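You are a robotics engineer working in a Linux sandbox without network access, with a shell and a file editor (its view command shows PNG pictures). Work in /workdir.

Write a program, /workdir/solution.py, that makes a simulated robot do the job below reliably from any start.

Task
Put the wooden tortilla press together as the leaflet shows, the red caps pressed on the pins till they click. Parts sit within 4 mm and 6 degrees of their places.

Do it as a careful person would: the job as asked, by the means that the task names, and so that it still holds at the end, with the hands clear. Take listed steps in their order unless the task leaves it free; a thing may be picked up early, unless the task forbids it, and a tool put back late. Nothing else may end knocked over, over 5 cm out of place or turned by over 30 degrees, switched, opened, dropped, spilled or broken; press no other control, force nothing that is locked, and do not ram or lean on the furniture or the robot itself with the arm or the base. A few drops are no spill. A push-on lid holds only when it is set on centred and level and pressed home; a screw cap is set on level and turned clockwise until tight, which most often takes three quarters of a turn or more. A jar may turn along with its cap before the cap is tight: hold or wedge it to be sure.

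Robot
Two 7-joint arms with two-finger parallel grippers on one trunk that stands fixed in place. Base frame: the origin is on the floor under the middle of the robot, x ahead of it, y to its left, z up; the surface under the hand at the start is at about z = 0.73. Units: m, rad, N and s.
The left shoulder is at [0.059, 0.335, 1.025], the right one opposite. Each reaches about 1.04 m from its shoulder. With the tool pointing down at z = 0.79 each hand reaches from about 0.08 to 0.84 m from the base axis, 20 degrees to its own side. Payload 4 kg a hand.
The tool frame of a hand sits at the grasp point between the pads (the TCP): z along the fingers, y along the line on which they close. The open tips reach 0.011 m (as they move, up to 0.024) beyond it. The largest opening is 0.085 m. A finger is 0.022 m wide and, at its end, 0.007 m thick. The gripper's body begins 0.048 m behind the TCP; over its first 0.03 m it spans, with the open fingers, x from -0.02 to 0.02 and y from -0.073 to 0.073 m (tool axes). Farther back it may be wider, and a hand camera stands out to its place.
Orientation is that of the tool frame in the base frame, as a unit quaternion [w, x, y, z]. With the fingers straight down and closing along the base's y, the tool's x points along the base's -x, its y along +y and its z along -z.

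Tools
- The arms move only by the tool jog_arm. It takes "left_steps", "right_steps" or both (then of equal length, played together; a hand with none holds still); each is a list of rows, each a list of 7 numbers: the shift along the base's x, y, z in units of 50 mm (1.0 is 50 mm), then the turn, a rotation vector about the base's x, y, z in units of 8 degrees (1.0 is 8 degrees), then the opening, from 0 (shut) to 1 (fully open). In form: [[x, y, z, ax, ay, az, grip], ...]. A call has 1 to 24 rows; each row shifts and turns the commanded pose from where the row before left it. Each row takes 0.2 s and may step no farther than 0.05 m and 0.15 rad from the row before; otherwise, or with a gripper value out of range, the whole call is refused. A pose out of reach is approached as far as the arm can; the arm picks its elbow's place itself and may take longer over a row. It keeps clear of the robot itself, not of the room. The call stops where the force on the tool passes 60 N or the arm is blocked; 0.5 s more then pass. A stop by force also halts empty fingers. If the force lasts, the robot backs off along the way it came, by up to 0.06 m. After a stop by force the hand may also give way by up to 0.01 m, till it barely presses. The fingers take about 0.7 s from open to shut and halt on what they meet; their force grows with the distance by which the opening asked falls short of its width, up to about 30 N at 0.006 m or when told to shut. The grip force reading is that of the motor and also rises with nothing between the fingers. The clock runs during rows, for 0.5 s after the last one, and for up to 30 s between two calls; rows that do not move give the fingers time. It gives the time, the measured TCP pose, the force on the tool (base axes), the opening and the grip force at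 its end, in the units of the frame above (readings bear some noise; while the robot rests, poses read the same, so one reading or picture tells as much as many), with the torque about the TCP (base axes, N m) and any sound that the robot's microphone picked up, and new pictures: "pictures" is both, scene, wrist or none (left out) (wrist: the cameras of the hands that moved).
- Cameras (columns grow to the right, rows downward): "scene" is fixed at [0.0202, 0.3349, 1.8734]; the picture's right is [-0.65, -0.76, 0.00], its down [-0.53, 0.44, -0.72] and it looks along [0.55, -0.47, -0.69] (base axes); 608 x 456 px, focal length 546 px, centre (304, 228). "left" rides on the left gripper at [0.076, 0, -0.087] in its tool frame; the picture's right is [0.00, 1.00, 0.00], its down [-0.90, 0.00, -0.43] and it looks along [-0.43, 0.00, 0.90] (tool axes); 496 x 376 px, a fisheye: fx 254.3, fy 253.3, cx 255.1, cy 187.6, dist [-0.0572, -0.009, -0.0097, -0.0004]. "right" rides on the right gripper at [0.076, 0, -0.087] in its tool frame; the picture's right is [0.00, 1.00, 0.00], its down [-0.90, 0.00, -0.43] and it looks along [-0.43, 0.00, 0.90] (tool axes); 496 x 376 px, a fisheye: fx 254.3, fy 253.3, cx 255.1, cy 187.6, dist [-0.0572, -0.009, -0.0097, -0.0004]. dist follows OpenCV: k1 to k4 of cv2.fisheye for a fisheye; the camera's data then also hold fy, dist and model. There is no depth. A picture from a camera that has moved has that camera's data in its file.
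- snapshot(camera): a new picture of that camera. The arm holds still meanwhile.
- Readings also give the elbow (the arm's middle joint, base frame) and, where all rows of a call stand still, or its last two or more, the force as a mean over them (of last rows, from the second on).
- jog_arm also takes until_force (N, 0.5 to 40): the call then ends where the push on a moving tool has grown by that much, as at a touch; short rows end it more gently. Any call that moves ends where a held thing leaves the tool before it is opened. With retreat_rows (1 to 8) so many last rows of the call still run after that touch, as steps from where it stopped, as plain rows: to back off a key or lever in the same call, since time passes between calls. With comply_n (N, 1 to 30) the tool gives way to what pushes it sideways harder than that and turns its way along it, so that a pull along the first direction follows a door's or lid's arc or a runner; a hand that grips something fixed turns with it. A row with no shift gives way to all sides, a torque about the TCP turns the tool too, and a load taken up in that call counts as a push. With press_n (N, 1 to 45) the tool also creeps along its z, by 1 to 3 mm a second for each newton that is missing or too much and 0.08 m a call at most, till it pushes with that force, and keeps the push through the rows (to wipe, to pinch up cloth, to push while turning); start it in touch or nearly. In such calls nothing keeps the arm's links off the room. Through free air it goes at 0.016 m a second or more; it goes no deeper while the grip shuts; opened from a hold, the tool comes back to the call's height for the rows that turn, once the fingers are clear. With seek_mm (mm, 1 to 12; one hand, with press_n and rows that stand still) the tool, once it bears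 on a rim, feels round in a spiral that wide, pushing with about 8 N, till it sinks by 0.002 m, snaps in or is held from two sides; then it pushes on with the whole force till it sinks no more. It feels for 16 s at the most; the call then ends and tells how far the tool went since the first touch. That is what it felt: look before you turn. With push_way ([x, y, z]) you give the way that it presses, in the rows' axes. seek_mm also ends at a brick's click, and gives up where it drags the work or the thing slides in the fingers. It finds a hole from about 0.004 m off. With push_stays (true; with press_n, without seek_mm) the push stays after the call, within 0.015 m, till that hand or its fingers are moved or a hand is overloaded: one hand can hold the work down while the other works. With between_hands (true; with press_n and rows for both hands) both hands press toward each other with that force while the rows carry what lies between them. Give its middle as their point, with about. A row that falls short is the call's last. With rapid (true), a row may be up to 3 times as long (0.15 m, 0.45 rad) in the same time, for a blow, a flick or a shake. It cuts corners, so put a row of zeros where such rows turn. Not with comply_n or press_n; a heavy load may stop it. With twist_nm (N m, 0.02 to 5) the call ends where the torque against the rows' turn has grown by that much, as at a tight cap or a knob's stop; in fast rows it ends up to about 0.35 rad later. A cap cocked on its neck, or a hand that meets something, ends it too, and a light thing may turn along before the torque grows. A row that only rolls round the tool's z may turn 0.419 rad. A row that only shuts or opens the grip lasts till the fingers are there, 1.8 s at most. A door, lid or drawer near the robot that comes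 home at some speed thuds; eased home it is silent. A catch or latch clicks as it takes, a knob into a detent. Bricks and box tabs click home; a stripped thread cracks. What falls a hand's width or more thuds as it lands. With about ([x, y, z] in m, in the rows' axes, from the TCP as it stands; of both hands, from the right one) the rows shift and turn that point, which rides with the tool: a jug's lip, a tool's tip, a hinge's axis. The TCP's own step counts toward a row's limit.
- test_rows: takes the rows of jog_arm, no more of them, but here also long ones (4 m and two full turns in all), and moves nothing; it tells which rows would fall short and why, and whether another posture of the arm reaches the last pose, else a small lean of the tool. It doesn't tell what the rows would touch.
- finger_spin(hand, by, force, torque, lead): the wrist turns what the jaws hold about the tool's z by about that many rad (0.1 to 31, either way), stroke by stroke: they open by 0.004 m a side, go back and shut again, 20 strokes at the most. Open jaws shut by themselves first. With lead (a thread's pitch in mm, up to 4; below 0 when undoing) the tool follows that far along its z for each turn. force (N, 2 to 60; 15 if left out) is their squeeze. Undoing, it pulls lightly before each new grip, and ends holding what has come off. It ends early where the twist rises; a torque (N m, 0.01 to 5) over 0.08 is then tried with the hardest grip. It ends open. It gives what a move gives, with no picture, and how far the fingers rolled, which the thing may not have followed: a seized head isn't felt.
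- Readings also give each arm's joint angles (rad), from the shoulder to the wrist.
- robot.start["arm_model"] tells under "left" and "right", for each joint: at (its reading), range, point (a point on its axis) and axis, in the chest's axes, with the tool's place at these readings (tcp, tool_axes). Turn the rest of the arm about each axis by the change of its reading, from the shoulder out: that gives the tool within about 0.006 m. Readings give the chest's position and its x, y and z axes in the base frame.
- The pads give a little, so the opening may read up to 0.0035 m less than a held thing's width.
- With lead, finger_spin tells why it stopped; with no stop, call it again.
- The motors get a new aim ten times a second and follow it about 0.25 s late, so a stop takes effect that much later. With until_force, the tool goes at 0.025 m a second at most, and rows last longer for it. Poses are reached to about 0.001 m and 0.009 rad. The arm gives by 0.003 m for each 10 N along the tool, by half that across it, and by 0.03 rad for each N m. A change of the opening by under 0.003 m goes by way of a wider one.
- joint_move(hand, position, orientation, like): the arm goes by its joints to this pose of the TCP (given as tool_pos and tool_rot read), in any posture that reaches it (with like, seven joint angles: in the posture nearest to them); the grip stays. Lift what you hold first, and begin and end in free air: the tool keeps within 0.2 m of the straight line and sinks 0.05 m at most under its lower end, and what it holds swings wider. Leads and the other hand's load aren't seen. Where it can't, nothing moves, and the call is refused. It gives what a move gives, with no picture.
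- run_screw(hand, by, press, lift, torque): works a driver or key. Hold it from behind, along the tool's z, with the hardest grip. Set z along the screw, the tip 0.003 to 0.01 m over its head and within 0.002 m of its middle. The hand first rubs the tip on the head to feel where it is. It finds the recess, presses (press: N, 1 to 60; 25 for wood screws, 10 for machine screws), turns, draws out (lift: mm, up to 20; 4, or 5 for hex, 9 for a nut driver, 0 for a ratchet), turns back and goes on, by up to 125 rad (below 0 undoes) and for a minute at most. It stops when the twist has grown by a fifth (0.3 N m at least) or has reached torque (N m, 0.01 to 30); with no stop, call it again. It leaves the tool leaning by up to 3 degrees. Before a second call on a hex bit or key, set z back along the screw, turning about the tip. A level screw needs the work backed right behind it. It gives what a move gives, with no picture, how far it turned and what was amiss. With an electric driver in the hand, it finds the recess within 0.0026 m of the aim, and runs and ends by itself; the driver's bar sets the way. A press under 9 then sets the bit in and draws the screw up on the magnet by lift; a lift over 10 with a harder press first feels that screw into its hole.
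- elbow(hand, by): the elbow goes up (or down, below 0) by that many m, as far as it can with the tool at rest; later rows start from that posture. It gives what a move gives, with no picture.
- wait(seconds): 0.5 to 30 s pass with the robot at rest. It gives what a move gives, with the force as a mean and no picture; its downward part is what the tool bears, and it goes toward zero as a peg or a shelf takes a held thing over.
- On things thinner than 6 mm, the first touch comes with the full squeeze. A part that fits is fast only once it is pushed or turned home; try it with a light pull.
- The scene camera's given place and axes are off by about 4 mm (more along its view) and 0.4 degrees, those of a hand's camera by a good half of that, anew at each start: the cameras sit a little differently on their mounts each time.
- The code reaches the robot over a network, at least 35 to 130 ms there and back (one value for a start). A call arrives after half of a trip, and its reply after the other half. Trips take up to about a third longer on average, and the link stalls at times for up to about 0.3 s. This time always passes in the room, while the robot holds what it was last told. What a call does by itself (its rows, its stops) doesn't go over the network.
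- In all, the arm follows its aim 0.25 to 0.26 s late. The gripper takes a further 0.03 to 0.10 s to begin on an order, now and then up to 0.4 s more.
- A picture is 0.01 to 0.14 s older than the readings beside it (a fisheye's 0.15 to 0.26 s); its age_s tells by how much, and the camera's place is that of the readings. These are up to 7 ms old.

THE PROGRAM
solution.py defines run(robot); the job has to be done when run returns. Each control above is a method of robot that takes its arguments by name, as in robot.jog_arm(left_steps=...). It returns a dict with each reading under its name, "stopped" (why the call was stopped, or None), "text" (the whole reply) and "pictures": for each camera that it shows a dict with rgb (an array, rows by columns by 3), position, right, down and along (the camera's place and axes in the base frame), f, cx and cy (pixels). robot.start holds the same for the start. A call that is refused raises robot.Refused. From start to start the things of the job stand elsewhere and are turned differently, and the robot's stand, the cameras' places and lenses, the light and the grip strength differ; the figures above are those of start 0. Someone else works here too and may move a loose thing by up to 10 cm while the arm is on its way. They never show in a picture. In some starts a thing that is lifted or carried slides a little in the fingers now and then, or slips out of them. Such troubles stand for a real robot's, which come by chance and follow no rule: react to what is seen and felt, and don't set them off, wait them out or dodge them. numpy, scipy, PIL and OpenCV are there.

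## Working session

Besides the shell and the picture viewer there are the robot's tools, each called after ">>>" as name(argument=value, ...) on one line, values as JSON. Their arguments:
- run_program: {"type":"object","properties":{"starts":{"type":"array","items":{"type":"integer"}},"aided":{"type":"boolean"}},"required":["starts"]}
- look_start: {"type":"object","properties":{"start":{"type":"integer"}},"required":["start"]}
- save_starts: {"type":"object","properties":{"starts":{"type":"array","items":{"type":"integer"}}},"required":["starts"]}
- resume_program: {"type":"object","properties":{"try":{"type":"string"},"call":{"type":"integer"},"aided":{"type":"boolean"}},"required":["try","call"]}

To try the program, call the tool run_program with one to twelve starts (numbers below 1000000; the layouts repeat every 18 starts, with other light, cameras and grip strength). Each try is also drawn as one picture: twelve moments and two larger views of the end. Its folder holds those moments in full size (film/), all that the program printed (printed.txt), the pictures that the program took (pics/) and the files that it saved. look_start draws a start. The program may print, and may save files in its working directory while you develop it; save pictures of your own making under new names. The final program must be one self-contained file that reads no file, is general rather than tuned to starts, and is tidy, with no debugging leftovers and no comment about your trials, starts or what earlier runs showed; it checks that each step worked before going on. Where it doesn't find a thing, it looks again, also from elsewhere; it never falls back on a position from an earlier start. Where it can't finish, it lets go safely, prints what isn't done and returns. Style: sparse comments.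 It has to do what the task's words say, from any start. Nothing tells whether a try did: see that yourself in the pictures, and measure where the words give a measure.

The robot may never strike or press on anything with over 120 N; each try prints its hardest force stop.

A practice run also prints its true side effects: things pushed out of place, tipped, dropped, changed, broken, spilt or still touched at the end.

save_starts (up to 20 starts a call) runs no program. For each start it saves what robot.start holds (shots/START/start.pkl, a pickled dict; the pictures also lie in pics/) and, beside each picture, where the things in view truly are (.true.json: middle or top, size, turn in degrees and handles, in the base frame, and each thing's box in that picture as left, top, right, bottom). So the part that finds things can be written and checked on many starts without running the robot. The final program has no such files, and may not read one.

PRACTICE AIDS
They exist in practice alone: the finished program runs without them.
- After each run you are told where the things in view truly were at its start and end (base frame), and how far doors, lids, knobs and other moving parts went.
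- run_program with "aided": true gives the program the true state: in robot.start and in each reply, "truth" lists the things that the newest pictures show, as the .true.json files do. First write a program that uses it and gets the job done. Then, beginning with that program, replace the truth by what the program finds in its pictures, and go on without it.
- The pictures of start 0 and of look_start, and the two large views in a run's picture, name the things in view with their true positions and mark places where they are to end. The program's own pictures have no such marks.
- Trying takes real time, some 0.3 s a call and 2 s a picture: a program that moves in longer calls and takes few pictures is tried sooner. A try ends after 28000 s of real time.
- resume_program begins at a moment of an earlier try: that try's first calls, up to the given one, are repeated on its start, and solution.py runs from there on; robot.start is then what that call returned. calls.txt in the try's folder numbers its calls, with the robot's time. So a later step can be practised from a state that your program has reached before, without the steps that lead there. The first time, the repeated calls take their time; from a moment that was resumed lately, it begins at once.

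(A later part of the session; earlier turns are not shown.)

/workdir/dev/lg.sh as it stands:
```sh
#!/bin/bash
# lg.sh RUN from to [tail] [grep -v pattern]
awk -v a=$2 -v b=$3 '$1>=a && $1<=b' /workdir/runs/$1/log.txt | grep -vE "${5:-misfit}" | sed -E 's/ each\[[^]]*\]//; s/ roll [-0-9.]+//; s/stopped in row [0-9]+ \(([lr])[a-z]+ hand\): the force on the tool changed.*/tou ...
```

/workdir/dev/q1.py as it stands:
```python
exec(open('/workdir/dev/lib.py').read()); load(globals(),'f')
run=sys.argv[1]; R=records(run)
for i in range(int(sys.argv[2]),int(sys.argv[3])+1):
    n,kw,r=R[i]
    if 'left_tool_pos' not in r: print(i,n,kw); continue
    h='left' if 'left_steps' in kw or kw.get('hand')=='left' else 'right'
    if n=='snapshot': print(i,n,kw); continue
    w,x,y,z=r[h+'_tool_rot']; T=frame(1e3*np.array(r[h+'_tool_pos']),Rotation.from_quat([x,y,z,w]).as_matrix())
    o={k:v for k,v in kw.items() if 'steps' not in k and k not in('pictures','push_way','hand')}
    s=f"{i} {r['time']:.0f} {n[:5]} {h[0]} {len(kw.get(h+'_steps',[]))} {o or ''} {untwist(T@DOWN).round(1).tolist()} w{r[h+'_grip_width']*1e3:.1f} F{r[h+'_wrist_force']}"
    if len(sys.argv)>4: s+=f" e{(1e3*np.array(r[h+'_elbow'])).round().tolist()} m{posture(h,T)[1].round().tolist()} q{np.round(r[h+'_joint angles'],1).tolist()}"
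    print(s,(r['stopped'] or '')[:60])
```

```bash
cd /workdir; python dev/q1.py 032_start213 296 312 e; bash dev/lg.sh 032_start213 290 312
```

```text
296 598 jog_a r 17  [670.0, -113.4, 828.1, 7.1, -7.4, -31.5] w40.5 F[0.2, 0.5, 0.5] e[355.0, -193.0, 1290.0] m[366.0, -226.0, 1294.0] q[0.5, 0.9, 0.3, 1.2, -0.3, 0.9, -0.7] 
297 602 jog_a r 17  [685.2, -125.7, 815.3, 16.1, 15.2, -91.5] w40.5 F[0.3, 0.0, 0.6] e[399.0, -236.0, 1250.0] m[407.0, -274.0, 1256.0] q[0.3, 1.0, 0.3, 1.1, -0.7, 1.1, -1.4] 
298 snapshot {'camera': 'right'}
299 603 jog_a r 3  [685.6, -122.2, 810.4, 15.6, 15.5, -89.9] w40.5 F[0.1, -0.4, 0.5] e[406.0, -233.0, 1248.0] m[411.0, -272.0, 1250.0] q[0.3, 1.0, 0.3, 1.1, -0.7, 1.1, -1.4] 
300 606 jog_a r 10 {'until_force': 6} [687.5, -106.9, 773.9, 15.6, 15.5, -89.9] w40.5 F[0.1, -0.2, 0.5] e[416.0, -224.0, 1224.0] m[422.0, -262.0, 1228.0] q[0.3, 1.1, 0.3, 1.1, -0.7, 1.1, -1.4] 
301 607 jog_a r 3  [686.3, -108.7, 773.6, 15.6, 15.5, -89.9] w40.5 F[0.1, -0.1, 0.5] e[414.0, -223.0, 1226.0] m[422.0, -263.0, 1229.0] q[0.3, 1.1, 0.3, 1.1, -0.7, 1.1, -1.4] 
302 608 jog_a r 3  [686.4, -109.1, 773.6, 15.6, 15.4, -89.9] w21.5 F[-0.1, -2.3, 0.4] e[414.0, -223.0, 1226.0] m[421.0, -263.0, 1230.0] q[0.3, 1.1, 0.3, 1.1, -0.7, 1.1, -1.4] 
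303 610 jog_a r 7  [685.8, -109.9, 903.0, 15.8, 15.2, -89.9] w21.5 F[0.0, -0.6, -0.8] e[380.0, -235.0, 1278.0] m[387.0, -269.0, 1283.0] q[0.3, 0.9, 0.3, 1.0, -0.6, 1.3, -1.5] 
304 613 jog_a r 9  [620.8, 63.2, 901.9, 14.3, 9.8, -90.0] w21.5 F[-0.8, -0.1, -0.7] e[325.0, -130.0, 1283.0] m[344.0, -168.0, 1290.0] q[0.7, 0.9, 0.4, 1.0, -0.5, 1.2, -1.9] 
305 615 jog_a r 9  [548.3, 248.4, 903.2, 12.0, 3.8, -90.1] w21.5 F[-0.3, -1.0, -0.5] e[296.0, -26.0, 1194.0] m[313.0, -42.0, 1198.0] q[0.9, 1.2, 0.4, 0.4, -0.5, 1.4, -2.3] 
306 618 jog_a r 14 {'until_force': 10} [549.4, 248.7, 862.1, 11.9, 3.8, -90.2] w21.5 F[-0.4, -0.3, 0.0] e[292.0, -22.0, 1187.0] m[315.0, -40.0, 1192.0] q[0.9, 1.2, 0.4, 0.5, -0.5, 1.3, -2.3] stopped in row 13 (left hand): the arm was blocked (arm near
307 619 elbow r 0 {'by': 0.2} [549.6, 248.6, 861.9, 11.9, 3.8, -90.2] w21.5 F[0.1, -0.6, -1.5] e[292.0, -22.0, 1187.0] m[315.0, -40.0, 1192.0] q[0.9, 1.2, 0.4, 0.5, -0.5, 1.3, -2.3] 
308 632 jog_a l 5  [318.2, 252.5, 892.3, 39.8, -0.3, -86.9] w0.0 F[-0.1, 0.0, -0.4] e[141.0, 247.0, 1428.0] m[121.0, 234.0, 1430.0] q[0.8, 0.3, -0.2, 2.4, 0.9, 0.9, -0.3] 
309 633 jog_a l 4  [309.7, 266.9, 920.5, 33.4, -0.3, -88.1] w0.0 F[-0.1, 0.2, 0.2] e[94.0, 310.0, 1444.0] m[84.0, 300.0, 1444.0] q[0.7, 0.1, -0.2, 2.4, 0.8, 0.8, 0.1] 
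310 634 jog_a l 3  [304.3, 276.6, 941.4, 29.0, -0.1, -88.4] w0.0 F[0.3, 0.4, 0.1] e[58.0, 338.0, 1443.0] m[54.0, 336.0, 1446.0] q[0.6, -0.0, -0.2, 2.4, 0.6, 0.9, 0.4] 
311 636 jog_a l 4  [292.4, 296.4, 981.8, 19.6, -0.3, -88.9] w0.0 F[0.1, 0.2, -0.6] e[-1.0, 374.0, 1438.0] m[-5.0, 369.0, 1439.0] q[0.6, -0.2, 0.0, 2.3, 0.4, 1.0, 0.8] 
312 638 jog_a l 7  [267.7, 341.1, 1070.8, 0.4, -0.1, -89.8] w0.0 F[0.4, -0.3, 0.2] e[-38.0, 392.0, 1431.0] m[-44.0, 325.0, 1433.0] q[0.5, -0.3, 0.4, 2.0, 0.1, 1.4, 1.4] 
298 602s fit pin 2 n183 e0.47 w0.43 c0.87 (686.0,-133.8,756.3) yaw -90.9 pitch -9.9 ERR(0.0,1.2,-5.7)
302 608s gripped right 22 [-0.1, -2.3, 0.4]
306 618s ! jog_arm stopped in row 13 (left hand): the arm was blocked (arm near the other arm); the commanded []
307 619s TROUBLE pin 2 the right arm was held up: stopped in row 13 (left hand): the arm was blocked (arm near the other arm); the commanded pose is n
307 619s TROUBLE pin 2 no camera can get a view
```

```bash
cd /workdir; wc src/*.py; cat dev/build.sh; cat src/c_arm.py
```

```text
  250  1495 10664 src/a_geo.py
  337  2272 17697 src/b_see.py
  192  1187  9057 src/c_arm.py
  376  2490 19837 src/d_job.py
  208  1736 12318 src/e_run.py
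  413  2241 20275 src/f_run.py
 1776 11421 89848 total
#!/bin/bash
# build.sh dev|final
cd /workdir/src
if [ "$1" = final ]; then cat ?_*.py | grep -v '#D$' > ../solution.py; else cat ?_*.py ../dev/devlog.py > ../solution.py; fi
python -m py_compile ../solution.py && wc -l ../solution.py; rm -rf ../__pycache__
# ---------------------------------------------------------------- moving

UPPER, FORE, HAND = 420.8, 314.3, 309.5
DOWN = turn(X, 180)


def shoulder(hand):
    return np.array([60, 330 * SIDE[hand], 1025.0])


def posture(hand, T):
    """Joint angles, elbow and wrist that reach tool poses with the elbow up; nan where they are too far."""
    top, wrist = shoulder(hand), T[..., :3, 3] - HAND * T[..., :3, 2]
    span = norm(wrist - top, axis=-1, keepdims=True)
    span = np.where((250 < span) & (span < UPPER + FORE), span, np.nan)
    way = (wrist - top) / span
    along = (UPPER ** 2 + span ** 2 - FORE ** 2) / (2 * span)
    elbow = top + along * way + np.sqrt(UPPER ** 2 - along ** 2) * unit(Z - way * way[..., 2:])
    x, y, z = np.moveaxis([(elbow - top) / UPPER, (wrist - elbow) / FORE, T[..., :3, 2], -T[..., :3, 0]], -1, 0)
    q = []
    for k in range(3):
        a = np.arctan2(y[k], x[k]) if k else np.arctan2(way[..., 1], way[..., 0])
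        x, y = x * np.cos(a) + y * np.sin(a), y * np.cos(a) - x * np.sin(a)
        b = np.arctan2(x[k], z[k])
        x, z = x * np.cos(b) - z * np.sin(b), x * np.sin(b) + z * np.cos(b)
        q += [a, b]
    return np.stack(q + [np.arctan2(y[3], x[3])], -1), elbow, wrist


def strain(hand, T):
    """How awkward tool poses are; infinite where the arm cannot work."""
    elbow, twisted, wrist, roll = np.moveaxis(np.abs(posture(hand, T)[0][..., 3:]), -1, 0)
    lean = np.degrees(np.arccos(np.clip(-T[..., 2, 2], -1, 1)))
    cost = 2 * np.maximum(0.8 - elbow, 0) + np.maximum(roll - 2.4, 0) + np.maximum(0.7 - wrist, 0) + (lean / 45) ** 2
    fine = (0.4 < elbow) & (elbow < 2.3) & (0.35 < wrist) & (wrist < 1.92) & (roll < 2.85) & (twisted < 1.9) & (lean < 68)
    return np.where(fine, cost, np.inf)


@lru_cache(None)
def hand_balls(width):
    """The hand with its camera and wrist as rows of (x, y, z, radius) in the tool frame."""
    solids = gripper(width).solids
    groups = ((Shape(solids[0:6:3]), 5, 0), (Shape(solids[1:6:3]), 10, 1), (Shape(solids[2:6:3] + solids[6:]), 22, 3))
    balls = [np.c_[P, np.full(len(P), r)] for shape, step, r in groups for P in shape.skins(step)]
    return np.concatenate(balls + [[(0, 0, -z, 48) for z in range(120, 340, 30)], [(72, 0, -105, 32), (55, 0, -140, 38)]])


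def arm_shape(hand, T, width, elbow=None):
    wrist = T[:3, 3] - HAND * T[:3, 2]
    elbow = posture(hand, T)[1] if elbow is None else elbow
    bulk = Shape([rod(-90 * Z, -360 * Z, 58), box(30, 110, -35, 35, -175, -80)])
    return (gripper(width) + bulk).at(T) + Shape([rod(shoulder(hand), elbow, 65), rod(elbow, wrist, 62)])


def between(A, B, long_way=False):
    """The poses from A to B as a function of the share done, and the way's length in full rows."""
    def parts(T):
        axis = np.cross(-Z, T[:3, 2])
        lean = unit(axis) * angle(-Z, T[:3, 2])
        x = T[:3, 0] @ twist(np.r_[0, 0, 0, lean])[:3, :3]
        return np.r_[T[:3, 3], lean[:2], np.degrees(np.arctan2(x[1], x[0]))]

    a = parts(A)
    d = parts(B) - a
    d[5] = (d[5] + 180) % 360 - 180
    d[5] -= 360 * np.sign(d[5]) * long_way

    def pose_at(s):
        v = a + s * d
        return twist(np.r_[v[:5], 0]) @ turn(Z, v[5]) @ DOWN

    return pose_at, max(norm(d[:3]) / 45, norm(d[3:]) / 6.5)


class Arms:
    def __init__(self, robot):
        self.robot, self.now, self.heard = robot, robot.start, ''
        self.aim = {h: self.pose(h) for h in SIDE}
        self.grip = {h: min(self.width(h), 85) for h in SIDE}
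        self.load = dict.fromkeys(SIDE)
        self.nominal = {h: inv(self.pose(h)) @ self.camera(robot.start['pictures'][h]) for h in SIDE}
        self.mounts = dict(self.nominal)

    @staticmethod
    def camera(picture):
        R = np.array([picture['right'], picture['down'], picture['along']]).T
        return frame(1000 * np.array(picture['position']), Rotation.from_matrix(R).as_matrix())

    def pose(self, hand):
        w, x, y, z = self.now[hand + '_tool_rot']
        return frame(1000 * np.array(self.now[hand + '_tool_pos']), Rotation.from_quat([x, y, z, w]).as_matrix())

    def width(self, hand):
        return int(np.clip(round(1000 * self.now[hand + '_grip_width']), 0, 85))

    def force(self, hand):
        return np.array(self.now[hand + '_wrist_force'])

    def clicked(self):
        return 'snap' in self.heard or 'click' in self.heard

    def roll(self, hand):
        return SIDE[hand] * self.now[hand + '_joint angles'][6]

    def elbow(self, hand):
        return 1000 * np.array(self.now[hand + '_elbow'])

    def shape(self, hand):
        return arm_shape(hand, self.pose(hand), self.width(hand), self.elbow(hand))

    def view(self, hand, picture=None):
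        picture = picture or self.robot.snapshot(camera=hand)['pictures'][hand]
        fingers = gripper(self.width(hand)).at(self.pose(hand)) + self.shape(OTHER[hand])
        return View(picture, hand, self.pose(hand), self.mounts, fingers)

    def raise_elbow(self, hand):
        with suppress(self.robot.Refused):
            self.now = self.robot.elbow(hand=hand, by=0.2)

    def jog(self, hand, rows, **options):
        """Runs rows and returns why they were stopped, if they were."""
        try:
            self.now = self.robot.jog_arm(**{hand + '_steps': [[*map(float, row), self.grip[hand] / 85] for row in rows]},
                                          pictures='none', **options)
        except self.robot.Refused as why:
            raise Trouble(f'a move was refused: {why}')
        self.heard += ' '.join(line for line in self.now['text'].split('\n') if line.startswith('heard'))
        stopped = self.now['stopped'] or ''
        if 'blocked' in stopped:
            self.raise_elbow(hand)
        self.aim[hand] = self.pose(hand)
        if self.load[hand] and ('left the tool' in stopped or self.width(hand) < self.load[hand] - 5):
            self.load[hand] = None
            raise Trouble('it slipped out of the fingers')
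        return stopped

    def play(self, hand, poses, touch=None, trim=0.6, lag=10):
        """Goes through up to 24 poses. True if a touch of that many newtons ended the move."""
        rows = [np.r_[(B - A)[:3, 3] / 50, untwist(B @ inv(A))[3:] / 8] for A, B in zip([self.aim[hand]] + poses, poses)]
        stopped = self.jog(hand, rows, **({'until_force': touch} if touch else {}))
        if touch and 'as much as was asked' in stopped:
            return True
        error = untwist(inv(poses[-1]) @ self.pose(hand))
        if stopped or norm(error[:3]) > lag or norm(error[3:]) > 4:
            raise Trouble(f'the {hand} arm was held up: {stopped}')
        # The arm sags a little under a load; going on from near the measured pose makes up for it.
        self.aim[hand] = poses[-1] @ twist(error * trim)
        return False

    def feel(self, hand, way, force, width=4):
        """Presses lightly along a way and feels round for the opening. True if it went on into it."""
        start = self.pose(hand)
        self.jog(hand, np.zeros((3, 6)), press_n=force, seek_mm=width, push_way=way.tolist())
        return (self.pose(hand) - start)[:3, 3] @ way > 5

    def set_grip(self, hand, width):
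        self.grip[hand], self.load[hand] = width, None
        self.play(hand, [self.aim[hand]] * 3, trim=0)

    def glide(self, hand, goal, long_way=False):
        """A smooth move in free air. The elbow drifts as the joints turn, so it is put back up on the way."""
        pose_at, length = between(self.aim[hand], goal, long_way)
        shares = np.linspace(0, 1, 41)
        q, elbows, _ = posture(hand, np.array([pose_at(s) for s in shares]))
        turning = np.abs(np.diff(np.unwrap(q[:, [0, 4]], axis=0), axis=0)).max(1) / 0.6
        outward = np.diff(np.maximum(elbows[:, 1], 270)) / 35
        effort = np.r_[0, np.cumsum(np.fmax(np.fmax(turning, outward), length / 13 / 40))]
        cuts = np.interp(np.linspace(0, effort[-1], int(effort[-1]) + 2), effort, shares)
        for a, b in zip(cuts, cuts[1:]):
            s = np.linspace(0, 1, int(1.5 * length * (b - a)) + 4)[1:]
            self.play(hand, [pose_at(a + (b - a) * t) for t in s * s * (3 - 2 * s)])
            drift = self.elbow(hand) - posture(hand, self.pose(hand))[1]
            if norm(drift) > 55 or (self.elbow(hand)[1] > 340 and drift[1] > 20):
                self.raise_elbow(hand)

    def settle(self, hand, goal):
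        for _ in range(2):
            error = untwist(inv(goal) @ self.pose(hand))
            if norm(error[:3]) < 1.1 and norm(error[3:]) < 0.5:
                return
            self.glide(hand, goal)

    def creep(self, hand, goal, touch, pace=4):
        """A slow straight move, of so many mm a row, that ends at a touch."""
        pose_at, length = between(self.aim[hand], goal)
        rows = int(max(norm(goal[:3, 3] - self.aim[hand][:3, 3]) / pace, 2 * length)) + 1
        for shares in np.array_split(np.linspace(0, 1, rows + 1)[1:], rows // 24 + 1):
            if self.play(hand, [pose_at(s) for s in shares], touch):
                return True
        return False
```

```bash
cd /workdir; cat src/d_job.py
```

```text
# ---------------------------------------------------------------- the work place

LOOK_FROM = {'base': 300, 'lid': 260, 'lever': 290, 'saddle': 200, 'pin': 200, 'cap': 190}
# Lines of sight in the tool frame: just over the fingers, and toward the picture's sides and top.
SIGHTS = unit(np.array([(0, -0.2, 1), (-0.75, -0.15, 1), (0.75, -0.15, 1), (0, -0.55, 1)])) @ CAMERA[:3, :3].T
LEANS = [np.zeros(3)] + [a * turn(Z, b)[:3, 0] for a in (18, 36, 52) for b in range(0, 360, 45)]
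TURNS = np.array([twist(np.r_[0, 0, 0, lean]) @ turn(Z, a) @ DOWN for lean in LEANS for a in range(0, 360, 30)])
END_FOR_END = shift(232.6 * X) @ turn(Z, 180)
LOOKALIKES = {'lid': [turn(Z, a) for a in (90, 180, 270)], 'saddle': [turn(X, 90)],
              'lever': [turn(X, 90), END_FOR_END, END_FOR_END @ turn(X, 90)]}


def cradle(x0, x1, inner, outer, top):
    return [box(x0, x1, s * inner, s * outer, -20, top) for s in (-1, 1)] + [box(x0, x1, -inner, inner, -20, -inner)]


RESTS = {'cap': Shape(cradle(5, 19, 11.5, 15.5, -4)),
         'pin': Shape(cradle(-22.5, -17.5, 11.5, 15.5, -4) + cradle(4.5, 12.5, 4.5, 8.5, -1) + cradle(54, 62, 4.5, 8.5, -1))}


def kind_of(name):
    return name.split()[0]


def model_of(name):
    return MODELS[kind_of(name)]


def leeway(name, flat=False):
    """How far a fit may move a part; with flat, only as it would slide on what it lies on."""
    spin = np.degrees(8 / np.ptp(model_of(name).skin[:, 0]))
    return (3, 3, 0.1, 0.03, 0.03, spin) if flat else (3, 3, 3, 0.7 * spin, 0.7 * spin, spin)


def upright(name, T):
    """The same pose, with the symmetric parts rolled so that their z is as far up as it can be."""
    if kind_of(name) in RESTS:
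        y = unit(np.cross(Z + 1e-6 * X, T[:3, 0]))
        return frame(T[:3, 3], np.c_[T[:3, 0], y, np.cross(T[:3, 0], y)])
    return T @ turn(X, 180) if kind_of(name) in ('saddle', 'lever') and T[2, 2] < 0 else T


def convincing(fit):
    return (fit.count >= 20 and fit.edges > 0.55 and fit.worst > 0.45
            and (fit.score > 0.84 if fit.model.colour == 'steel' else fit.colour > 0.35))


class Bench:
    """Knows where the parts are, finds them again, and moves the hands among them."""

    def __init__(self, robot):
        self.arms = Arms(robot)
        self.at, self.joined, self.rests = {}, set(), []
        self.floor, self.bounds, self.area = 740.0, np.array([600, -200, 480.0]), None
        self.held = self.holder = self.hold = None
        self.dip, self.setbacks, self.holds = 0, 0, []

    def whim(self, size=None):
        """A random cost that grows with the setbacks at a step, so that a new go is not a repeat of the last."""
        return rng.uniform(0, min(self.setbacks, 2), size)

    def middle(self, name):
        return apply(self.at[name], model_of(name).middle)

    def free(self, hand):
        return not (self.held and hand == self.holder)

    def follow(self):
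        """The part held goes where its hand goes; hold is its pose in the tool frame."""
        if self.held:
            self.at[self.held] = self.arms.pose(self.holder) @ self.hold

    def parts(self, *without):
        self.follow()
        return sum((model_of(n).shape.at(T) for n, T in self.at.items() if n not in without), Shape())

    def obstacles(self, *without):
        return sum((RESTS[kind].at(T) for kind, T in self.rests), self.parts(*without))

    def riders(self, name):
        return self.joined if name == 'base' else {'saddle'} & self.joined if name == 'lid' else ()

    def note(self, name, T):
        for n in self.riders(name):
            self.at[n] = T @ inv(self.at[name]) @ self.at[n]
        self.at[name] = upright(name, T)

    def allow(self, name):
        """The hands keep near the parts: the leaflet, a wall and a counter stand round about."""
        P = apply(self.at[name], model_of(name).skin)
        far, right, left = self.bounds
        self.bounds = np.array([max(far, self.middle(name)[0] + 105, P[:, 0].max() + 55),
                                min(right, P[:, 1].min() - 200), max(left, P[:, 1].max() + 100)])

    def room(self, hand, T, width, around, load=None, walls=True):
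        """The least gap between the arm (and the points of its load) and what is around it."""
        _, elbow, wrist = posture(hand, T)
        if np.isnan(elbow[0]):
            return -np.inf
        balls = hand_balls(width)
        links = np.r_[np.linspace(elbow, shoulder(hand), 6)[:4], np.linspace(elbow, wrist, 6)[1:]]
        P = np.r_[links, apply(T, balls[:, :3] if load is None else np.r_[balls[:, :3], load])]
        r = np.zeros(len(P))
        r[:len(links) + len(balls)] = np.r_[np.full(len(links), 50), balls[:, 3]]
        far, right, left = self.bounds
        height = P[:, 2] - self.floor
        gap = np.min([height + self.dip, far + 0.45 * height + 3 * np.maximum(height - 270, 0) - P[:, 0] + 30,
                      P[:, 1] - right + 30 + 3 * np.maximum(height - 200, 0), left + 30 - P[:, 1]], 0)
        gap[0] = min(gap[0], left - 40 - elbow[1] - 1.2 * max(elbow[1] - 330, 0))  # the elbow tends to drift outward
        if load is not None:  # what may slip is carried over the table
            gap[-1] = min(gap[-1], P[-len(load):, 0].min() - self.area[0] + 350)
        return (np.minimum(gap if walls else 1e3, around.distances(P).min(1, initial=1e3)) - r).min()

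    def route(self, hand, goal, around, load, margin):
        """The lowest clear way to a pose, as a list of (pose, turn the long way)."""
        start, width = self.arms.aim[hand], self.arms.width(hand)
        ends = [min(margin, self.room(hand, T, width, around, load) - 2) for T in (start, goal)]

        def lifted(T, z, back):
            T = shift(max(z - T[2, 3], 0) * Z + back * unit((shoulder(hand) - T[:3, 3]) * (1, 1, 0))) @ T
            out = T[:3, 3] - HAND * T[:3, 2] - shoulder(hand)
            return shift(-unit(out) * max(norm(out) - 722, 0)) @ T

        def clear(legs, needs):
            ways = [between(A, B, long_way) for A, (B, long_way) in zip([start] + [T for T, _ in legs], legs)]
            paths = [np.array([pose_at(s) for s in np.linspace(0, 1, int(2 * length) + 4)]) for pose_at, length in ways]
            q = posture(hand, np.concatenate(paths))[0]
            rolls = np.abs(np.unwrap(np.r_[self.arms.roll(hand), q[:, 6]])[1:])
            return (np.abs(np.diff(q[:, :6], axis=0)).max() < 1.5 and q[:, 5].max() < 2
                    and q[:, 5].min() > min(0.25, q[0, 5] - 0.05)
                    and rolls[-1] < 3 and rolls.max() < max(3, rolls[0] + 0.05)
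                    and all(self.room(hand, T, width, around, load) >= need
                            for path, need in zip(paths, needs) for T in rng.permutation(path[1:-1])))

        if clear([(goal, False)], [min(ends) if between(start, goal)[1] < 1 else margin]):
            return [(goal, False)]
        low = min(start[2, 3], goal[2, 3])
        for stray, back, rise, long_way in itertools.product((0, 45), (0, 130, 260), (0, 20, 40, 65, 95, 130, 180, 250), (False, True)):
            up, down = (lifted(shift(*rng.normal(0, stray, 2), 0) @ T, low + rise, back) for T in (start, goal))
            legs = [(up, False), (down, long_way), (goal, False)]
            if clear(legs, (ends[0], margin, ends[1])):
                return legs
        return None

    def apart(self, hand, T, width):
        return self.room(hand, T, width, self.arms.shape(OTHER[hand]), walls=False)

    def way(self, hand, goal, alone=False):
        if self.free(hand):
            around, load, margin = self.obstacles(), None, 22
        else:
            around, load, margin = self.obstacles(self.held), apply(self.hold, model_of(self.held).skin), 12
        if alone:
            return self.route(hand, goal, around, load, margin)
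        if self.apart(hand, goal, self.arms.width(hand)) > 15:
            return self.route(hand, goal, around + self.arms.shape(OTHER[hand]), load, margin)
        return None

    def travel(self, hand, goal, first=True):
        """Goes round everything to a pose; the way down among the parts ends at a touch."""
        legs = self.way(hand, goal)
        if legs is None and first and self.free(OTHER[hand]) and self.way(hand, goal, alone=True):
            self.park(OTHER[hand], first=False)
            legs = self.way(hand, goal)
        if legs is None:
            raise NoWay(f'the {hand} hand has no clear way')
        for T, long_way in legs:
            drop = self.arms.aim[hand][2, 3] - T[2, 3]
            if T is goal and len(legs) > 1 and drop > 5 and T[2, 3] < self.floor + 170:
                if self.arms.creep(hand, T, 10):
                    raise Trouble('something is in the way')
            elif between(self.arms.aim[hand], T, long_way)[1] > 0.04:
                self.arms.glide(hand, T, long_way)

    def park(self, hand, first=True):
        options = [shift(300, 350 * SIDE[hand], 1070) @ turn(Z, a) @ DOWN for a in range(-120, 121, 30)]
        self.travel(hand, min(options, key=lambda T: angle(T[:3, 0], self.arms.aim[hand][:3, 0])), first)

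    def make_room(self, hand, poses, width):
        if min(self.apart(hand, T, width) for T in poses) < 20:
            self.park(OTHER[hand])

    def face(self, points, distance, hands=SIDE, wish=None, screen=Shape(), keep_off=Shape(), sights=SIGHTS[:1], hidden=1):
        """Takes a free hand's camera to where it sees the points best; wish(ways to the eye, poses) adds costs."""
        options = []
        for hand, farther, sight in itertools.product(filter(self.free, hands), (1, 1.3, 1.7), sights):
            poses, backs = TURNS.copy(), -TURNS[:, :3, :3] @ sight
            poses[:, :3, 3] = points.mean(0) + farther * distance * backs - TURNS[:, :3, :3] @ CAMERA[:3, 3]
            roll = np.abs(posture(hand, poses)[0][:, 6] - self.arms.roll(hand))
            costs = (0.5 * strain(hand, poses) + 0.25 * roll + 3 * (farther - 1) + self.whim(len(poses))
                     + norm(poses[:, :3, 3] - self.arms.aim[hand][:3, 3], axis=1) / 600 + (wish(backs, poses) if wish else 0))
            options += [(c, hand, T) for c, T in zip(costs, poses) if c < np.inf]
        options.sort(key=lambda o: -o[0])
        around, ranked = self.obstacles() + keep_off + (self.arms.shape(self.holder) if self.held else Shape()), []
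        for _ in range(12):
            while options and not (ranked and ranked[0][0] < options[-1][0]):
                cost, hand, T = options.pop()
                if self.room(hand, T, self.arms.width(hand), around) > 28:
                    if (share := screen.hides(points, apply(T, CAMERA[:3, 3])).mean()) <= hidden:
                        ranked = sorted(ranked + [(cost + 6 * share, hand, T)], key=lambda o: o[0])
            if not ranked:
                break
            _, hand, T = ranked.pop(0)
            with suppress(NoWay):
                if between(self.arms.aim[hand], T)[1] > 0.25:
                    self.travel(hand, T)
                return hand
        raise NoWay('no camera can get a view')

    def look_round(self, points, distance, screen=Shape(), axis=None):
        """Two views of the points from clearly different sides, the first about along the axis if one is given."""
        def along(backs, _):
            return 0 if axis is None else 8 * np.maximum(0.6 - np.abs(backs @ axis), 0)

        def aside(backs, _):
            return np.maximum(50 - angle(backs, first.eye - points.mean(0)), 0) / 12 + 0.3 * backs @ jitter

        jitter = unit(rng.normal(size=3))
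        first = self.arms.view(self.face(points, distance, screen=screen, wish=along))
        return [first, self.arms.view(self.face(points, distance, screen=screen, wish=aside))]

    def look_at(self, name):
        T = self.at[name]
        return self.look_round(apply(T, model_of(name).filling[:24]), LOOK_FROM[kind_of(name)],
                               self.parts(name, *self.riders(name)), T[:3, 0] if kind_of(name) == 'cap' else None)

    def fit(self, name, views, T=None, flat=False):
        T = self.at[name] if T is None else T
        others = self.parts(name, *self.riders(name))
        for n in self.riders(name):
            others += model_of(n).shape.at(T @ inv(self.at[name]) @ self.at[n])
        fit = Fit(model_of(name), T, views, others, leeway(name, flat))
        log('fit', name, fit, flat)  #D
        return fit

    def among_lookalikes(self, name, fit):
        rivals = [] if name in self.joined else [self.fit(name, fit.views, fit.pose @ S) for S in LOOKALIKES.get(name, ())]
        return max([fit] + rivals, key=lambda f: f.score)

    def can_lie(self, name, T):
        """Whether a part could rest there: inside no other part, and on the table or on one of them."""
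        model, others = model_of(name), self.parts(name, *self.riders(name))
        skin = apply(T, model.skin)
        height = skin[:, 2].min() - self.floor
        return ((others.distances(apply(T, model.filling)).min(1, initial=1e3) < -2).mean() < 0.25 and height > -15
                and (height < 15 or others.distances(skin).min(initial=1e3) < 5))

    def search(self, name, views, near=None, rise=0):
        """The likeliest pose of a part anywhere in the views, or near a place; else None."""
        known = [(model_of(n), T) for n, T in self.at.items() if n != name and n not in self.riders(name)]
        far = 900 if name == 'base' else max(self.bounds[0], self.middle('base')[0] + 200)

        def within(P):
            ok = ((P[:, :2] > (280, -480)) & (P[:, :2] < (far, 660))).all(1)
            return ok if near is None else ok & (norm(P[:, :2] - near[:2], axis=1) < 200)

        poses = [T for up in {0, rise} for T in guesses(kind_of(name), views, known, self.floor, within, up, 'lid' not in self.joined)]
        fits = [f for f in (self.fit(name, views, T) for T in poses) if f.count >= 20 and self.can_lie(name, f.pose)]
        if not fits:
            return None
        best = self.among_lookalikes(name, max(fits, key=lambda f: f.score))
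        best = max(best, self.fit(name, views, best.pose), key=lambda f: f.score)
        log('search', name, best, len(fits))  #D
        return best.pose if best.score > (0.77 if kind_of(name) == 'pin' else 0.65) and best.colour > 0.35 else None

    def scan(self, name):
        """Pairs of views of the table, patch by patch; pins are looked for by the caps first."""
        caps = [self.middle(n)[:2] for n in self.at if kind_of(n) == 'cap' and n not in self.joined]
        first = [np.mean(caps, 0) + (80, 0)] if caps and kind_of(name) == 'pin' else []
        patches = [(600, -180), (600, 60), (600, 320), (430, -220), (430, 250), (720, -260), (720, 250), (400, 0)]
        for x, y in first + patches:
            place = np.array([min(x, self.bounds[0] - 60), y, self.floor])
            try:
                yield self.look_round(place[None], 290), place
            except Trouble:
                continue

    def accept(self, name, T, views):
        """Notes a pose that close views have confirmed; a pin or cap at the height of its rest lies level in it."""
        kind = kind_of(name)
        self.note(name, mouth_first(T, views) if kind == 'cap' else T)
        T, middle = self.at[name], self.middle(name)
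        if kind in RESTS and abs(middle[2] - self.floor - 20) < 3.5 and abs(T[2, 0]) < 0.16:
            T = (shift(*middle[:2], self.floor + 20) @ turn(Z, np.degrees(np.arctan2(T[1, 0], T[0, 0])))
                 @ shift(-model_of(name).middle))
            self.note(name, self.fit(name, views, T, flat=True).pose)
            self.rests = [r for r in self.rests if norm(r[1][:3, 3] - T[:3, 3]) > 35] + [(kind, self.at[name])]
        self.allow(name)
        log('located', name, self.at[name])  #D

    def confirm(self, name):
        """Looks at a part where it is thought to be and, failing that, round about."""
        rise = 0 if name == 'base' else 90
        for _ in range(3):
            views = self.look_at(name)
            fit = self.among_lookalikes(name, self.fit(name, views))
            if convincing(fit) and min(fit.each) > 0.35 and self.can_lie(name, fit.pose):
                self.accept(name, fit.pose, views)
                return True
            T = self.search(name, views, self.middle(name), rise)
            if T is None:
                place = np.r_[self.middle(name)[:2], self.floor]
                T = self.search(name, self.look_round(place[None], 340), place, rise)
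            if T is None:
                return False
            self.note(name, T)
        return False

    def locate(self, name):
        """Finds a part's pose from two fresh views, searching the whole table if need be."""
        if name in self.at and self.confirm(name):
            return
        for views, place in self.scan(name):
            T = self.search(name, views, place, 0 if name == 'base' else 60)
            if T is not None:
                self.note(name, T)
                if self.confirm(name):
                    return
        if name != 'base':
            self.at.pop(name, None)
        raise Trouble(f'the {kind_of(name)} is nowhere to be seen')

    def track(self, name, views):
        """Follows a part that may have slid a little."""
        fit = self.fit(name, views, flat=True)
        log('TRACK', name, self, len(views))  #D
        if fit.edges > 0.45 and fit.worst > 0.34:
            self.note(name, fit.pose)
        elif kind_of(name) != 'pin' or fit.colour < 0.82 or fit.worst < 0.22 or norm(fit.drift[:2]) > 4:
            raise Trouble(f'the {kind_of(name)} is not where it was')
        return fit

    def circle(self, hand, side):
        """A slanting view of the base with the camera on the given side of the hand."""
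        out = turn(Z, side)[:3, 0]
        return self.arms.view(self.face(self.middle('base')[None], 300, [hand], lambda backs, poses: (
            angle(poses[:, :3, 0] * (1, 1, 0), out) / 25 + angle(backs, Z + 0.7 * out) / 15)))

    def survey(self):
        """Finds the base, calibrates both cameras on it, and gets a first idea of the other parts."""
        arms = self.arms
        first = [arms.view(h, arms.robot.start['pictures'][h]) for h in SIDE]
        for views in itertools.chain([first], (seen for seen, _ in self.scan('base'))):
            T = self.search('base', views)
            if T is not None:
                break
        else:
            raise Trouble('the base is nowhere to be seen')
        self.note('base', T)
        self.allow('base')
        for _ in range(3):
            views = [self.circle(h, a) for h in SIDE for a in -SIDE[h] * np.array([160, 80, 0, -80])]
            T = self.search('base', views[-3:], self.middle('base'))
            if T is not None:
                self.note('base', T)
            self.note('base', calibrate(views, self.at['base'], Shape(), arms.mounts, arms.nominal))
            fit = self.fit('base', views)
            log('mounts', {h: untwist(inv(CAMERA) @ arms.mounts[h]).round(2).tolist() for h in SIDE})  #D
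            if fit.edges > 0.6 and sorted(fit.each)[1] > 0.5:
                break
            arms.mounts.update(arms.nominal)
        else:
            raise Trouble('the cameras do not agree on the base')
        self.floor = float(self.at['base'][2, 3])
        for name in ('lid', 'lever', 'saddle', 'cap 1', 'cap 2'):
            T = self.search(name, (first + views)[::2])
            if T is not None:
                self.note(name, T)
                self.allow(name)
        heights = [self.at[n][2, 3] - LYING[n][0][1] for n in ('base', 'lid', 'saddle') if n in self.at]
        self.floor = float(np.median(heights))
        middles = np.array([self.middle(n) for n in self.at])
        self.area = np.median(middles[:, 0]), middles[:, 1].min(), middles[:, 1].max()
        log('floor', self.floor, self.bounds)  #D
```

```bash
cd /workdir; cat src/e_run.py
```

```text
# ---------------------------------------------------------------- planning

STEPS = ('lid', 'pin 1', 'cap 1', 'saddle', 'lever', 'pin 2', 'cap 2')
SEATS = {'lid': shift(0.2, 0, 28.1), 'saddle': shift(15, 0, 43), 'lever': shift(TALL) @ turn(Y, 0.5),
         **{f'{kind} {i}': shift(hinge + y * Y) @ turn(Z, -90)
            for i, hinge in ((1, LOW), (2, TALL)) for kind, y in (('pin', 30.3), ('cap', -31))}}
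# The way out of its seat, how far out a part meets its mate, and the point of it that does.
ENTRY = {'lid': (Z, 33, (114.7, 0, 17.1)), 'saddle': (Z, 10, (0, 0, -10)), 'lever': (Z, 33, (0, 0, 0)),
         'pin': (-X, 76, (73, 0, 0)), 'cap': (X, 15, (0, 0, 0))}
ROLLS = np.array([turn(X, a) for a in range(0, 360, 5)])
SYMMETRIES = {'lid': ROLLS[:1], 'lever': ROLLS[::36], 'pin': ROLLS, 'cap': ROLLS,
              'saddle': np.array([np.eye(4)] + [turn(axis, 180) for axis in (X, Y, Z)])}
PIN_GAPS = (6, 10, 14, 18, 22)
BEHIND_PIN = 38
SHUT_TIPS = ((0, 11), (90, 7), (180, 11), (270, 7))  # a turn of the hand, and the tips' half width along x then
Grasp = namedtuple('Grasp', 'cost tool width')
Plan = namedtuple('Plan', 'cost hand grasp pick roll backing')


def fingers_at(x, z, pitch, side):
    """The tool whose fingertips' middle is at (x, 0, z), leaning toward x, its camera turned from x by side."""
    return shift(x, 0, z) @ turn(Y, pitch) @ turn(Z, side) @ DOWN @ shift(0, 0, -TIP)


@lru_cache(None)
def grasps(kind, anywhere=False):
    """Ways to hold a part, in its own frame; with anywhere, also those that only do for shifting it."""
    found = []
    for pitch, side in itertools.product(range(-70, 71, 10), (0, 180)):
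        s, c = np.sin(np.radians(pitch)), np.cos(np.radians(pitch))
        corner, cost = 11 * abs(s), (pitch / 45) ** 2
        if kind == 'lid' and abs(pitch) <= 30:
            found.append(Grasp(2 * cost + side / 250, fingers_at(9 - 12 * s, 21.5 + corner, pitch, side), 27))
        elif kind == 'lever' and abs(pitch) <= 40:
            found += [Grasp(cost + (180 - side) / 250 + abs(x - 112) / 25, fingers_at(x - 10 * s, corner - 9, pitch, side), 27)
                      for x in (112, 97, 127, 82, 142) + (62, 42, 22, 180, 210, 235) * (anywhere and pitch % 20 == 0)]
            found += [Grasp(cost + abs(x - 112) / 25, turn(X, 90) @ fingers_at(x, corner + 1, pitch, side), 21)
                      for x in (112, 82, 142, 52) * (anywhere and pitch % 20 == 0)]
        elif kind == 'saddle':
            tool = fingers_at(-7 * s, corner - 7, pitch, side)
            found += [Grasp(cost, tool, 27), Grasp(cost + 0.5, turn(Z, 90) @ tool, 55)]
        elif kind == 'pin' and abs(pitch) <= 40:
            found += [Grasp(cost + side / 200 + extra, fingers_at(x - 10 * s, corner - depth, pitch, side), 21)
                      for x, depth, extra in ((-4, 13, 0), (-4, 8, 0.3), (-8, 7.5, 0.4))]
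        elif kind == 'cap':
            found += [Grasp(((pitch - 25) / 40) ** 2 + side / 600 + extra, fingers_at(18, z, pitch, side), 21)
                      for z, extra in ((corner - 8, 0), (3.5 * s / c - 2.4, 0.2))]
            found += [Grasp(0.5, fingers_at(12, corner - 9, pitch, side), 21)] * (anywhere and -60 < pitch < -20)
    return found


def backed(tool, by=45):
    return tool @ shift(0, 0, -by)


def tipping(name, grasp):
    """A lever that was picked up on its side is set down well past its tipping point, and falls upright."""
    return shift(10 * Z) @ turn(X, 30) if name == 'lever' and abs(grasp.tool[2, 1]) > 0.7 else np.eye(4)


def carriers(name):
    return ('base', 'lid') if name == 'saddle' else ('base',)


def pin_of(cap):
    return cap.replace('cap', 'pin')


class Planner(Bench):
    """Chooses hands and grasps that have reach and room at both ends of a move."""

    def seat(self, name, out=0):
        return self.at[carriers(name)[-1]] @ SEATS[name] @ shift(out * ENTRY[kind_of(name)][0])

    def misfit(self, name):
        """How far a part's joint is out along its way in and beside that way, and how far the part is turned."""
        kind = kind_of(name)
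        out, _, joint = ENTRY[kind]
        self.follow()
        turns = inv(self.seat(name)) @ self.at[name] @ SYMMETRIES[kind]
        T = turns[np.trace(turns, axis1=1, axis2=2).argmax()]
        error = apply(T, np.array(joint)) - joint
        turned = angle(T[:3, 0], X) if kind in RESTS else norm(untwist(T)[3:])
        log('misfit', name, error, untwist(T)[3:])  #D
        return error @ out, norm(np.cross(error, out)), turned

    def opening(self, hand, name, T, tool, width, gaps=(20, 13, 9)):
        """How wide the fingers can open round a part of that width at T; None if they have no room there."""
        around = self.obstacles(name)
        part = around + model_of(name).shape.at(T)
        if strain(hand, np.array([backed(tool), shift(25 * Z) @ tool])).max() < np.inf:
            if self.room(hand, tool, width, around) > 0.3:
                rooms = [min(4, *(self.room(hand, backed(tool, by), width + gap, part) for by in (0, 8, 20, 45))) for gap in gaps]
                if max(rooms) > 1.2:
                    return width + gaps[np.argmax(rooms)]
        return None

    def reach(self, hand, name, T, grasp, test):
        """The easiest symmetry of a part at T that passes a test, with its strain."""
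        rolls = SYMMETRIES[kind_of(name)]
        costs = strain(hand, T @ rolls @ grasp.tool)
        for k in np.argsort(costs)[:9]:
            if costs[k] < np.inf and test(rolls[k]):
                return costs[k], rolls[k]
        return np.inf, None

    def can_pick(self, hand, name, T, grasp):
        return self.reach(hand, name, T, grasp, lambda S: self.opening(hand, name, T, T @ S @ grasp.tool, grasp.width))

    def stop(self, hand, name, tool, width):
        """How near to its seat the fingers can take a part and how wide they can open there, or None."""
        for gap in PIN_GAPS if kind_of(name) == 'pin' else (0,):
            T = self.seat(name, gap)
            if self.room(hand, T @ tool, width, self.parts(name)) > (2.5 if kind_of(name) == 'pin' else 0.3):
                if opening := self.opening(hand, name, T, T @ tool, width, (14, 7)):
                    return gap, opening
        return None

    def sweep(self, hand, name, tool):
        """The room that the arm and a part take on the last of the way into the seat."""
        kind = kind_of(name)
        poses = [self.seat(name, out) for out in (15 * (kind == 'pin'), ENTRY[kind][1] + 15)]
        return sum((arm_shape(hand, T @ tool, 35) + MODELS[kind].shape.at(T) for T in poses), Shape())

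    def backing(self, hand, pin, keep_off):
        """The strain and the pose, in the pin's frame, of shut fingers that bear on its head."""
        tools = (ROLLS[:, None] @ [shift(-23.7 * X) @ turn(Y, -lean) @ fingers_at(-edge, -1.5, 0, side)
                                   for lean in (15, 25, 35, 50) for side, edge in SHUT_TIPS]).reshape(-1, 4, 4)
        home, back = self.seat(pin), self.seat(pin, BEHIND_PIN)
        costs = np.maximum(strain(hand, home @ tools), strain(hand, backed(back @ tools)))
        costs += 0.5 * np.abs(tools[:, 0, 1]) + 0.3 * (tools[:, 0, 0] > 0.5)
        for k in np.argsort(costs)[:200]:
            if (costs[k] < np.inf and self.room(hand, home @ tools[k], 0, keep_off, walls=False) > 25
                    and all(self.room(hand, T @ tools[k], 0, self.obstacles(pin)) > 4 for T in (home, back))):
                return costs[k], tools[k]
        return np.inf, None

    def ending(self, hand, name, grasp):
        """The plan that fits a part held that way, or None."""
        entry = self.seat(name, ENTRY[kind_of(name)][1] + 16)
        cost, roll = self.reach(hand, name, self.seat(name), grasp, lambda S: (
            strain(hand, entry @ S @ grasp.tool) < np.inf and self.stop(hand, name, S @ grasp.tool, grasp.width)))
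        effort, backing = 0, None
        if kind_of(name) == 'cap' and cost < np.inf:
            effort, backing = self.backing(OTHER[hand], pin_of(name), self.sweep(hand, name, roll @ grasp.tool))
        cost += grasp.cost + 0.5 * effort
        return Plan(cost, hand, grasp, None, roll, backing) if cost < np.inf else None

    def plans(self, name, start=None):
        """Plans that fit a part, the easiest first; with a start, those that can also pick it up there."""
        kind, options, found = kind_of(name), [], []
        ends = [self.seat(name)] + ([] if start is None else [start])
        for hand, grasp in itertools.product(SIDE, grasps(kind)):
            grasp = grasp._replace(cost=grasp.cost + self.whim())
            options.append((grasp.cost + sum(strain(hand, T @ SYMMETRIES[kind] @ grasp.tool).min() for T in ends), hand, grasp))
        for least, hand, grasp in sorted(options, key=lambda o: o[0]):
            if least == np.inf or least > min((p.cost for p in found), default=np.inf) + 1.5 * (start is None):
                break
            cost, pick = (0, None) if start is None else self.can_pick(hand, name, start, grasp)
            if cost < np.inf and (plan := self.ending(hand, name, grasp)):
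                found.append(plan._replace(cost=plan.cost + cost, pick=pick))
        return sorted(found, key=lambda p: p.cost)

    def spots(self, name):
        """Poses in which a part could be laid down on the free board, among the others."""
        kind, model = kind_of(name), model_of(name)
        tilt, height = LYING[kind][1 if kind in ('lever', 'pin', 'cap') else 0]
        x, right, left = self.area
        poses = np.array([shift(x + dx, y, self.floor + height) @ turn(Z, a) @ tilt @ shift(-model.middle[0] * X)
                          for dx in range(-90, 91, 30) for y in np.arange(right, left, 30) for a in range(0, 360, 30)])
        around, points = self.obstacles(name), model.filling[:20]
        return np.array([T for T in poses if around.distances(apply(T, points)).min() > 22]).reshape(-1, 4, 4)

    def drag(self, name):
        """A hand, its pose with the shut fingertips on top of a part, and the shift that draws it clear of others."""
        around, skin = self.obstacles(name), apply(self.at[name], model_of(name).skin)
        ways = [50 * turn(Z, a)[:3, 0] for a in range(0, 360, 15)]
        way = max(ways, key=lambda w: sum(around.distances(skin + s * w).min() for s in (0.2, 1)) + 5 * self.whim())
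        lowest = np.c_[np.clip(-10 * TURNS[:, 2, :2], -1, 1) * (11, 7), np.full(len(TURNS), TIP)]
        poses = TURNS.copy()
        poses[:, :3, 3] = skin[skin[:, 2] > skin[:, 2].max() - 3].mean(0) - np.einsum('nij,nj->ni', TURNS[:, :3, :3], lowest)
        options = [(cost + self.whim(), hand, T) for hand in SIDE
                   for cost, T in zip(strain(hand, poses) + strain(hand, shift(way) @ poses), poses) if cost < np.inf]
        for _, hand, T in sorted(options, key=lambda o: o[0]):
            if all(self.room(hand, shift(s) @ T, 0, around) > 2 for s in (-2 * Z, way / 2, way, 25 * Z)):
                return hand, T, way
        raise Trouble(f'the {kind_of(name)} cannot be reached')

    def relay(self, name):
        """A plan that lays a part down where it is easier to fit from, and that spot; None if there is none."""
        kind, spots = kind_of(name), self.spots(name)
        rolls = SYMMETRIES[kind][::3 if kind in RESTS else 1, None]
        later = [p.cost + strain(p.hand, spots @ rolls @ p.grasp.tool).min(0) for p in self.plans(name)]
        later = np.min(later + [np.full(len(spots), np.inf)], 0)
        later += norm(spots[:, :3, 3] - self.at[name][:3, 3], axis=1) / 400
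        options = []
        for hand, grasp in itertools.product(SIDE, grasps(kind, True)):
            cost, pick = self.can_pick(hand, name, self.at[name], grasp)
            if cost < np.inf:
                costs = grasp.cost + cost + later + strain(hand, spots @ tipping(name, grasp) @ rolls @ grasp.tool).min(0)
                options += [(Plan(costs[k], hand, grasp, pick, None, None), spots[k]) for k in np.argsort(costs)[:20]]
        for plan, spot in sorted(options, key=lambda o: o[0].cost)[:200]:
            if (plan.cost < np.inf and self.can_pick(plan.hand, name, spot @ tipping(name, plan.grasp), plan.grasp)[1] is not None
                    and self.plans(name, spot)):
                return plan, spot
        return None
```

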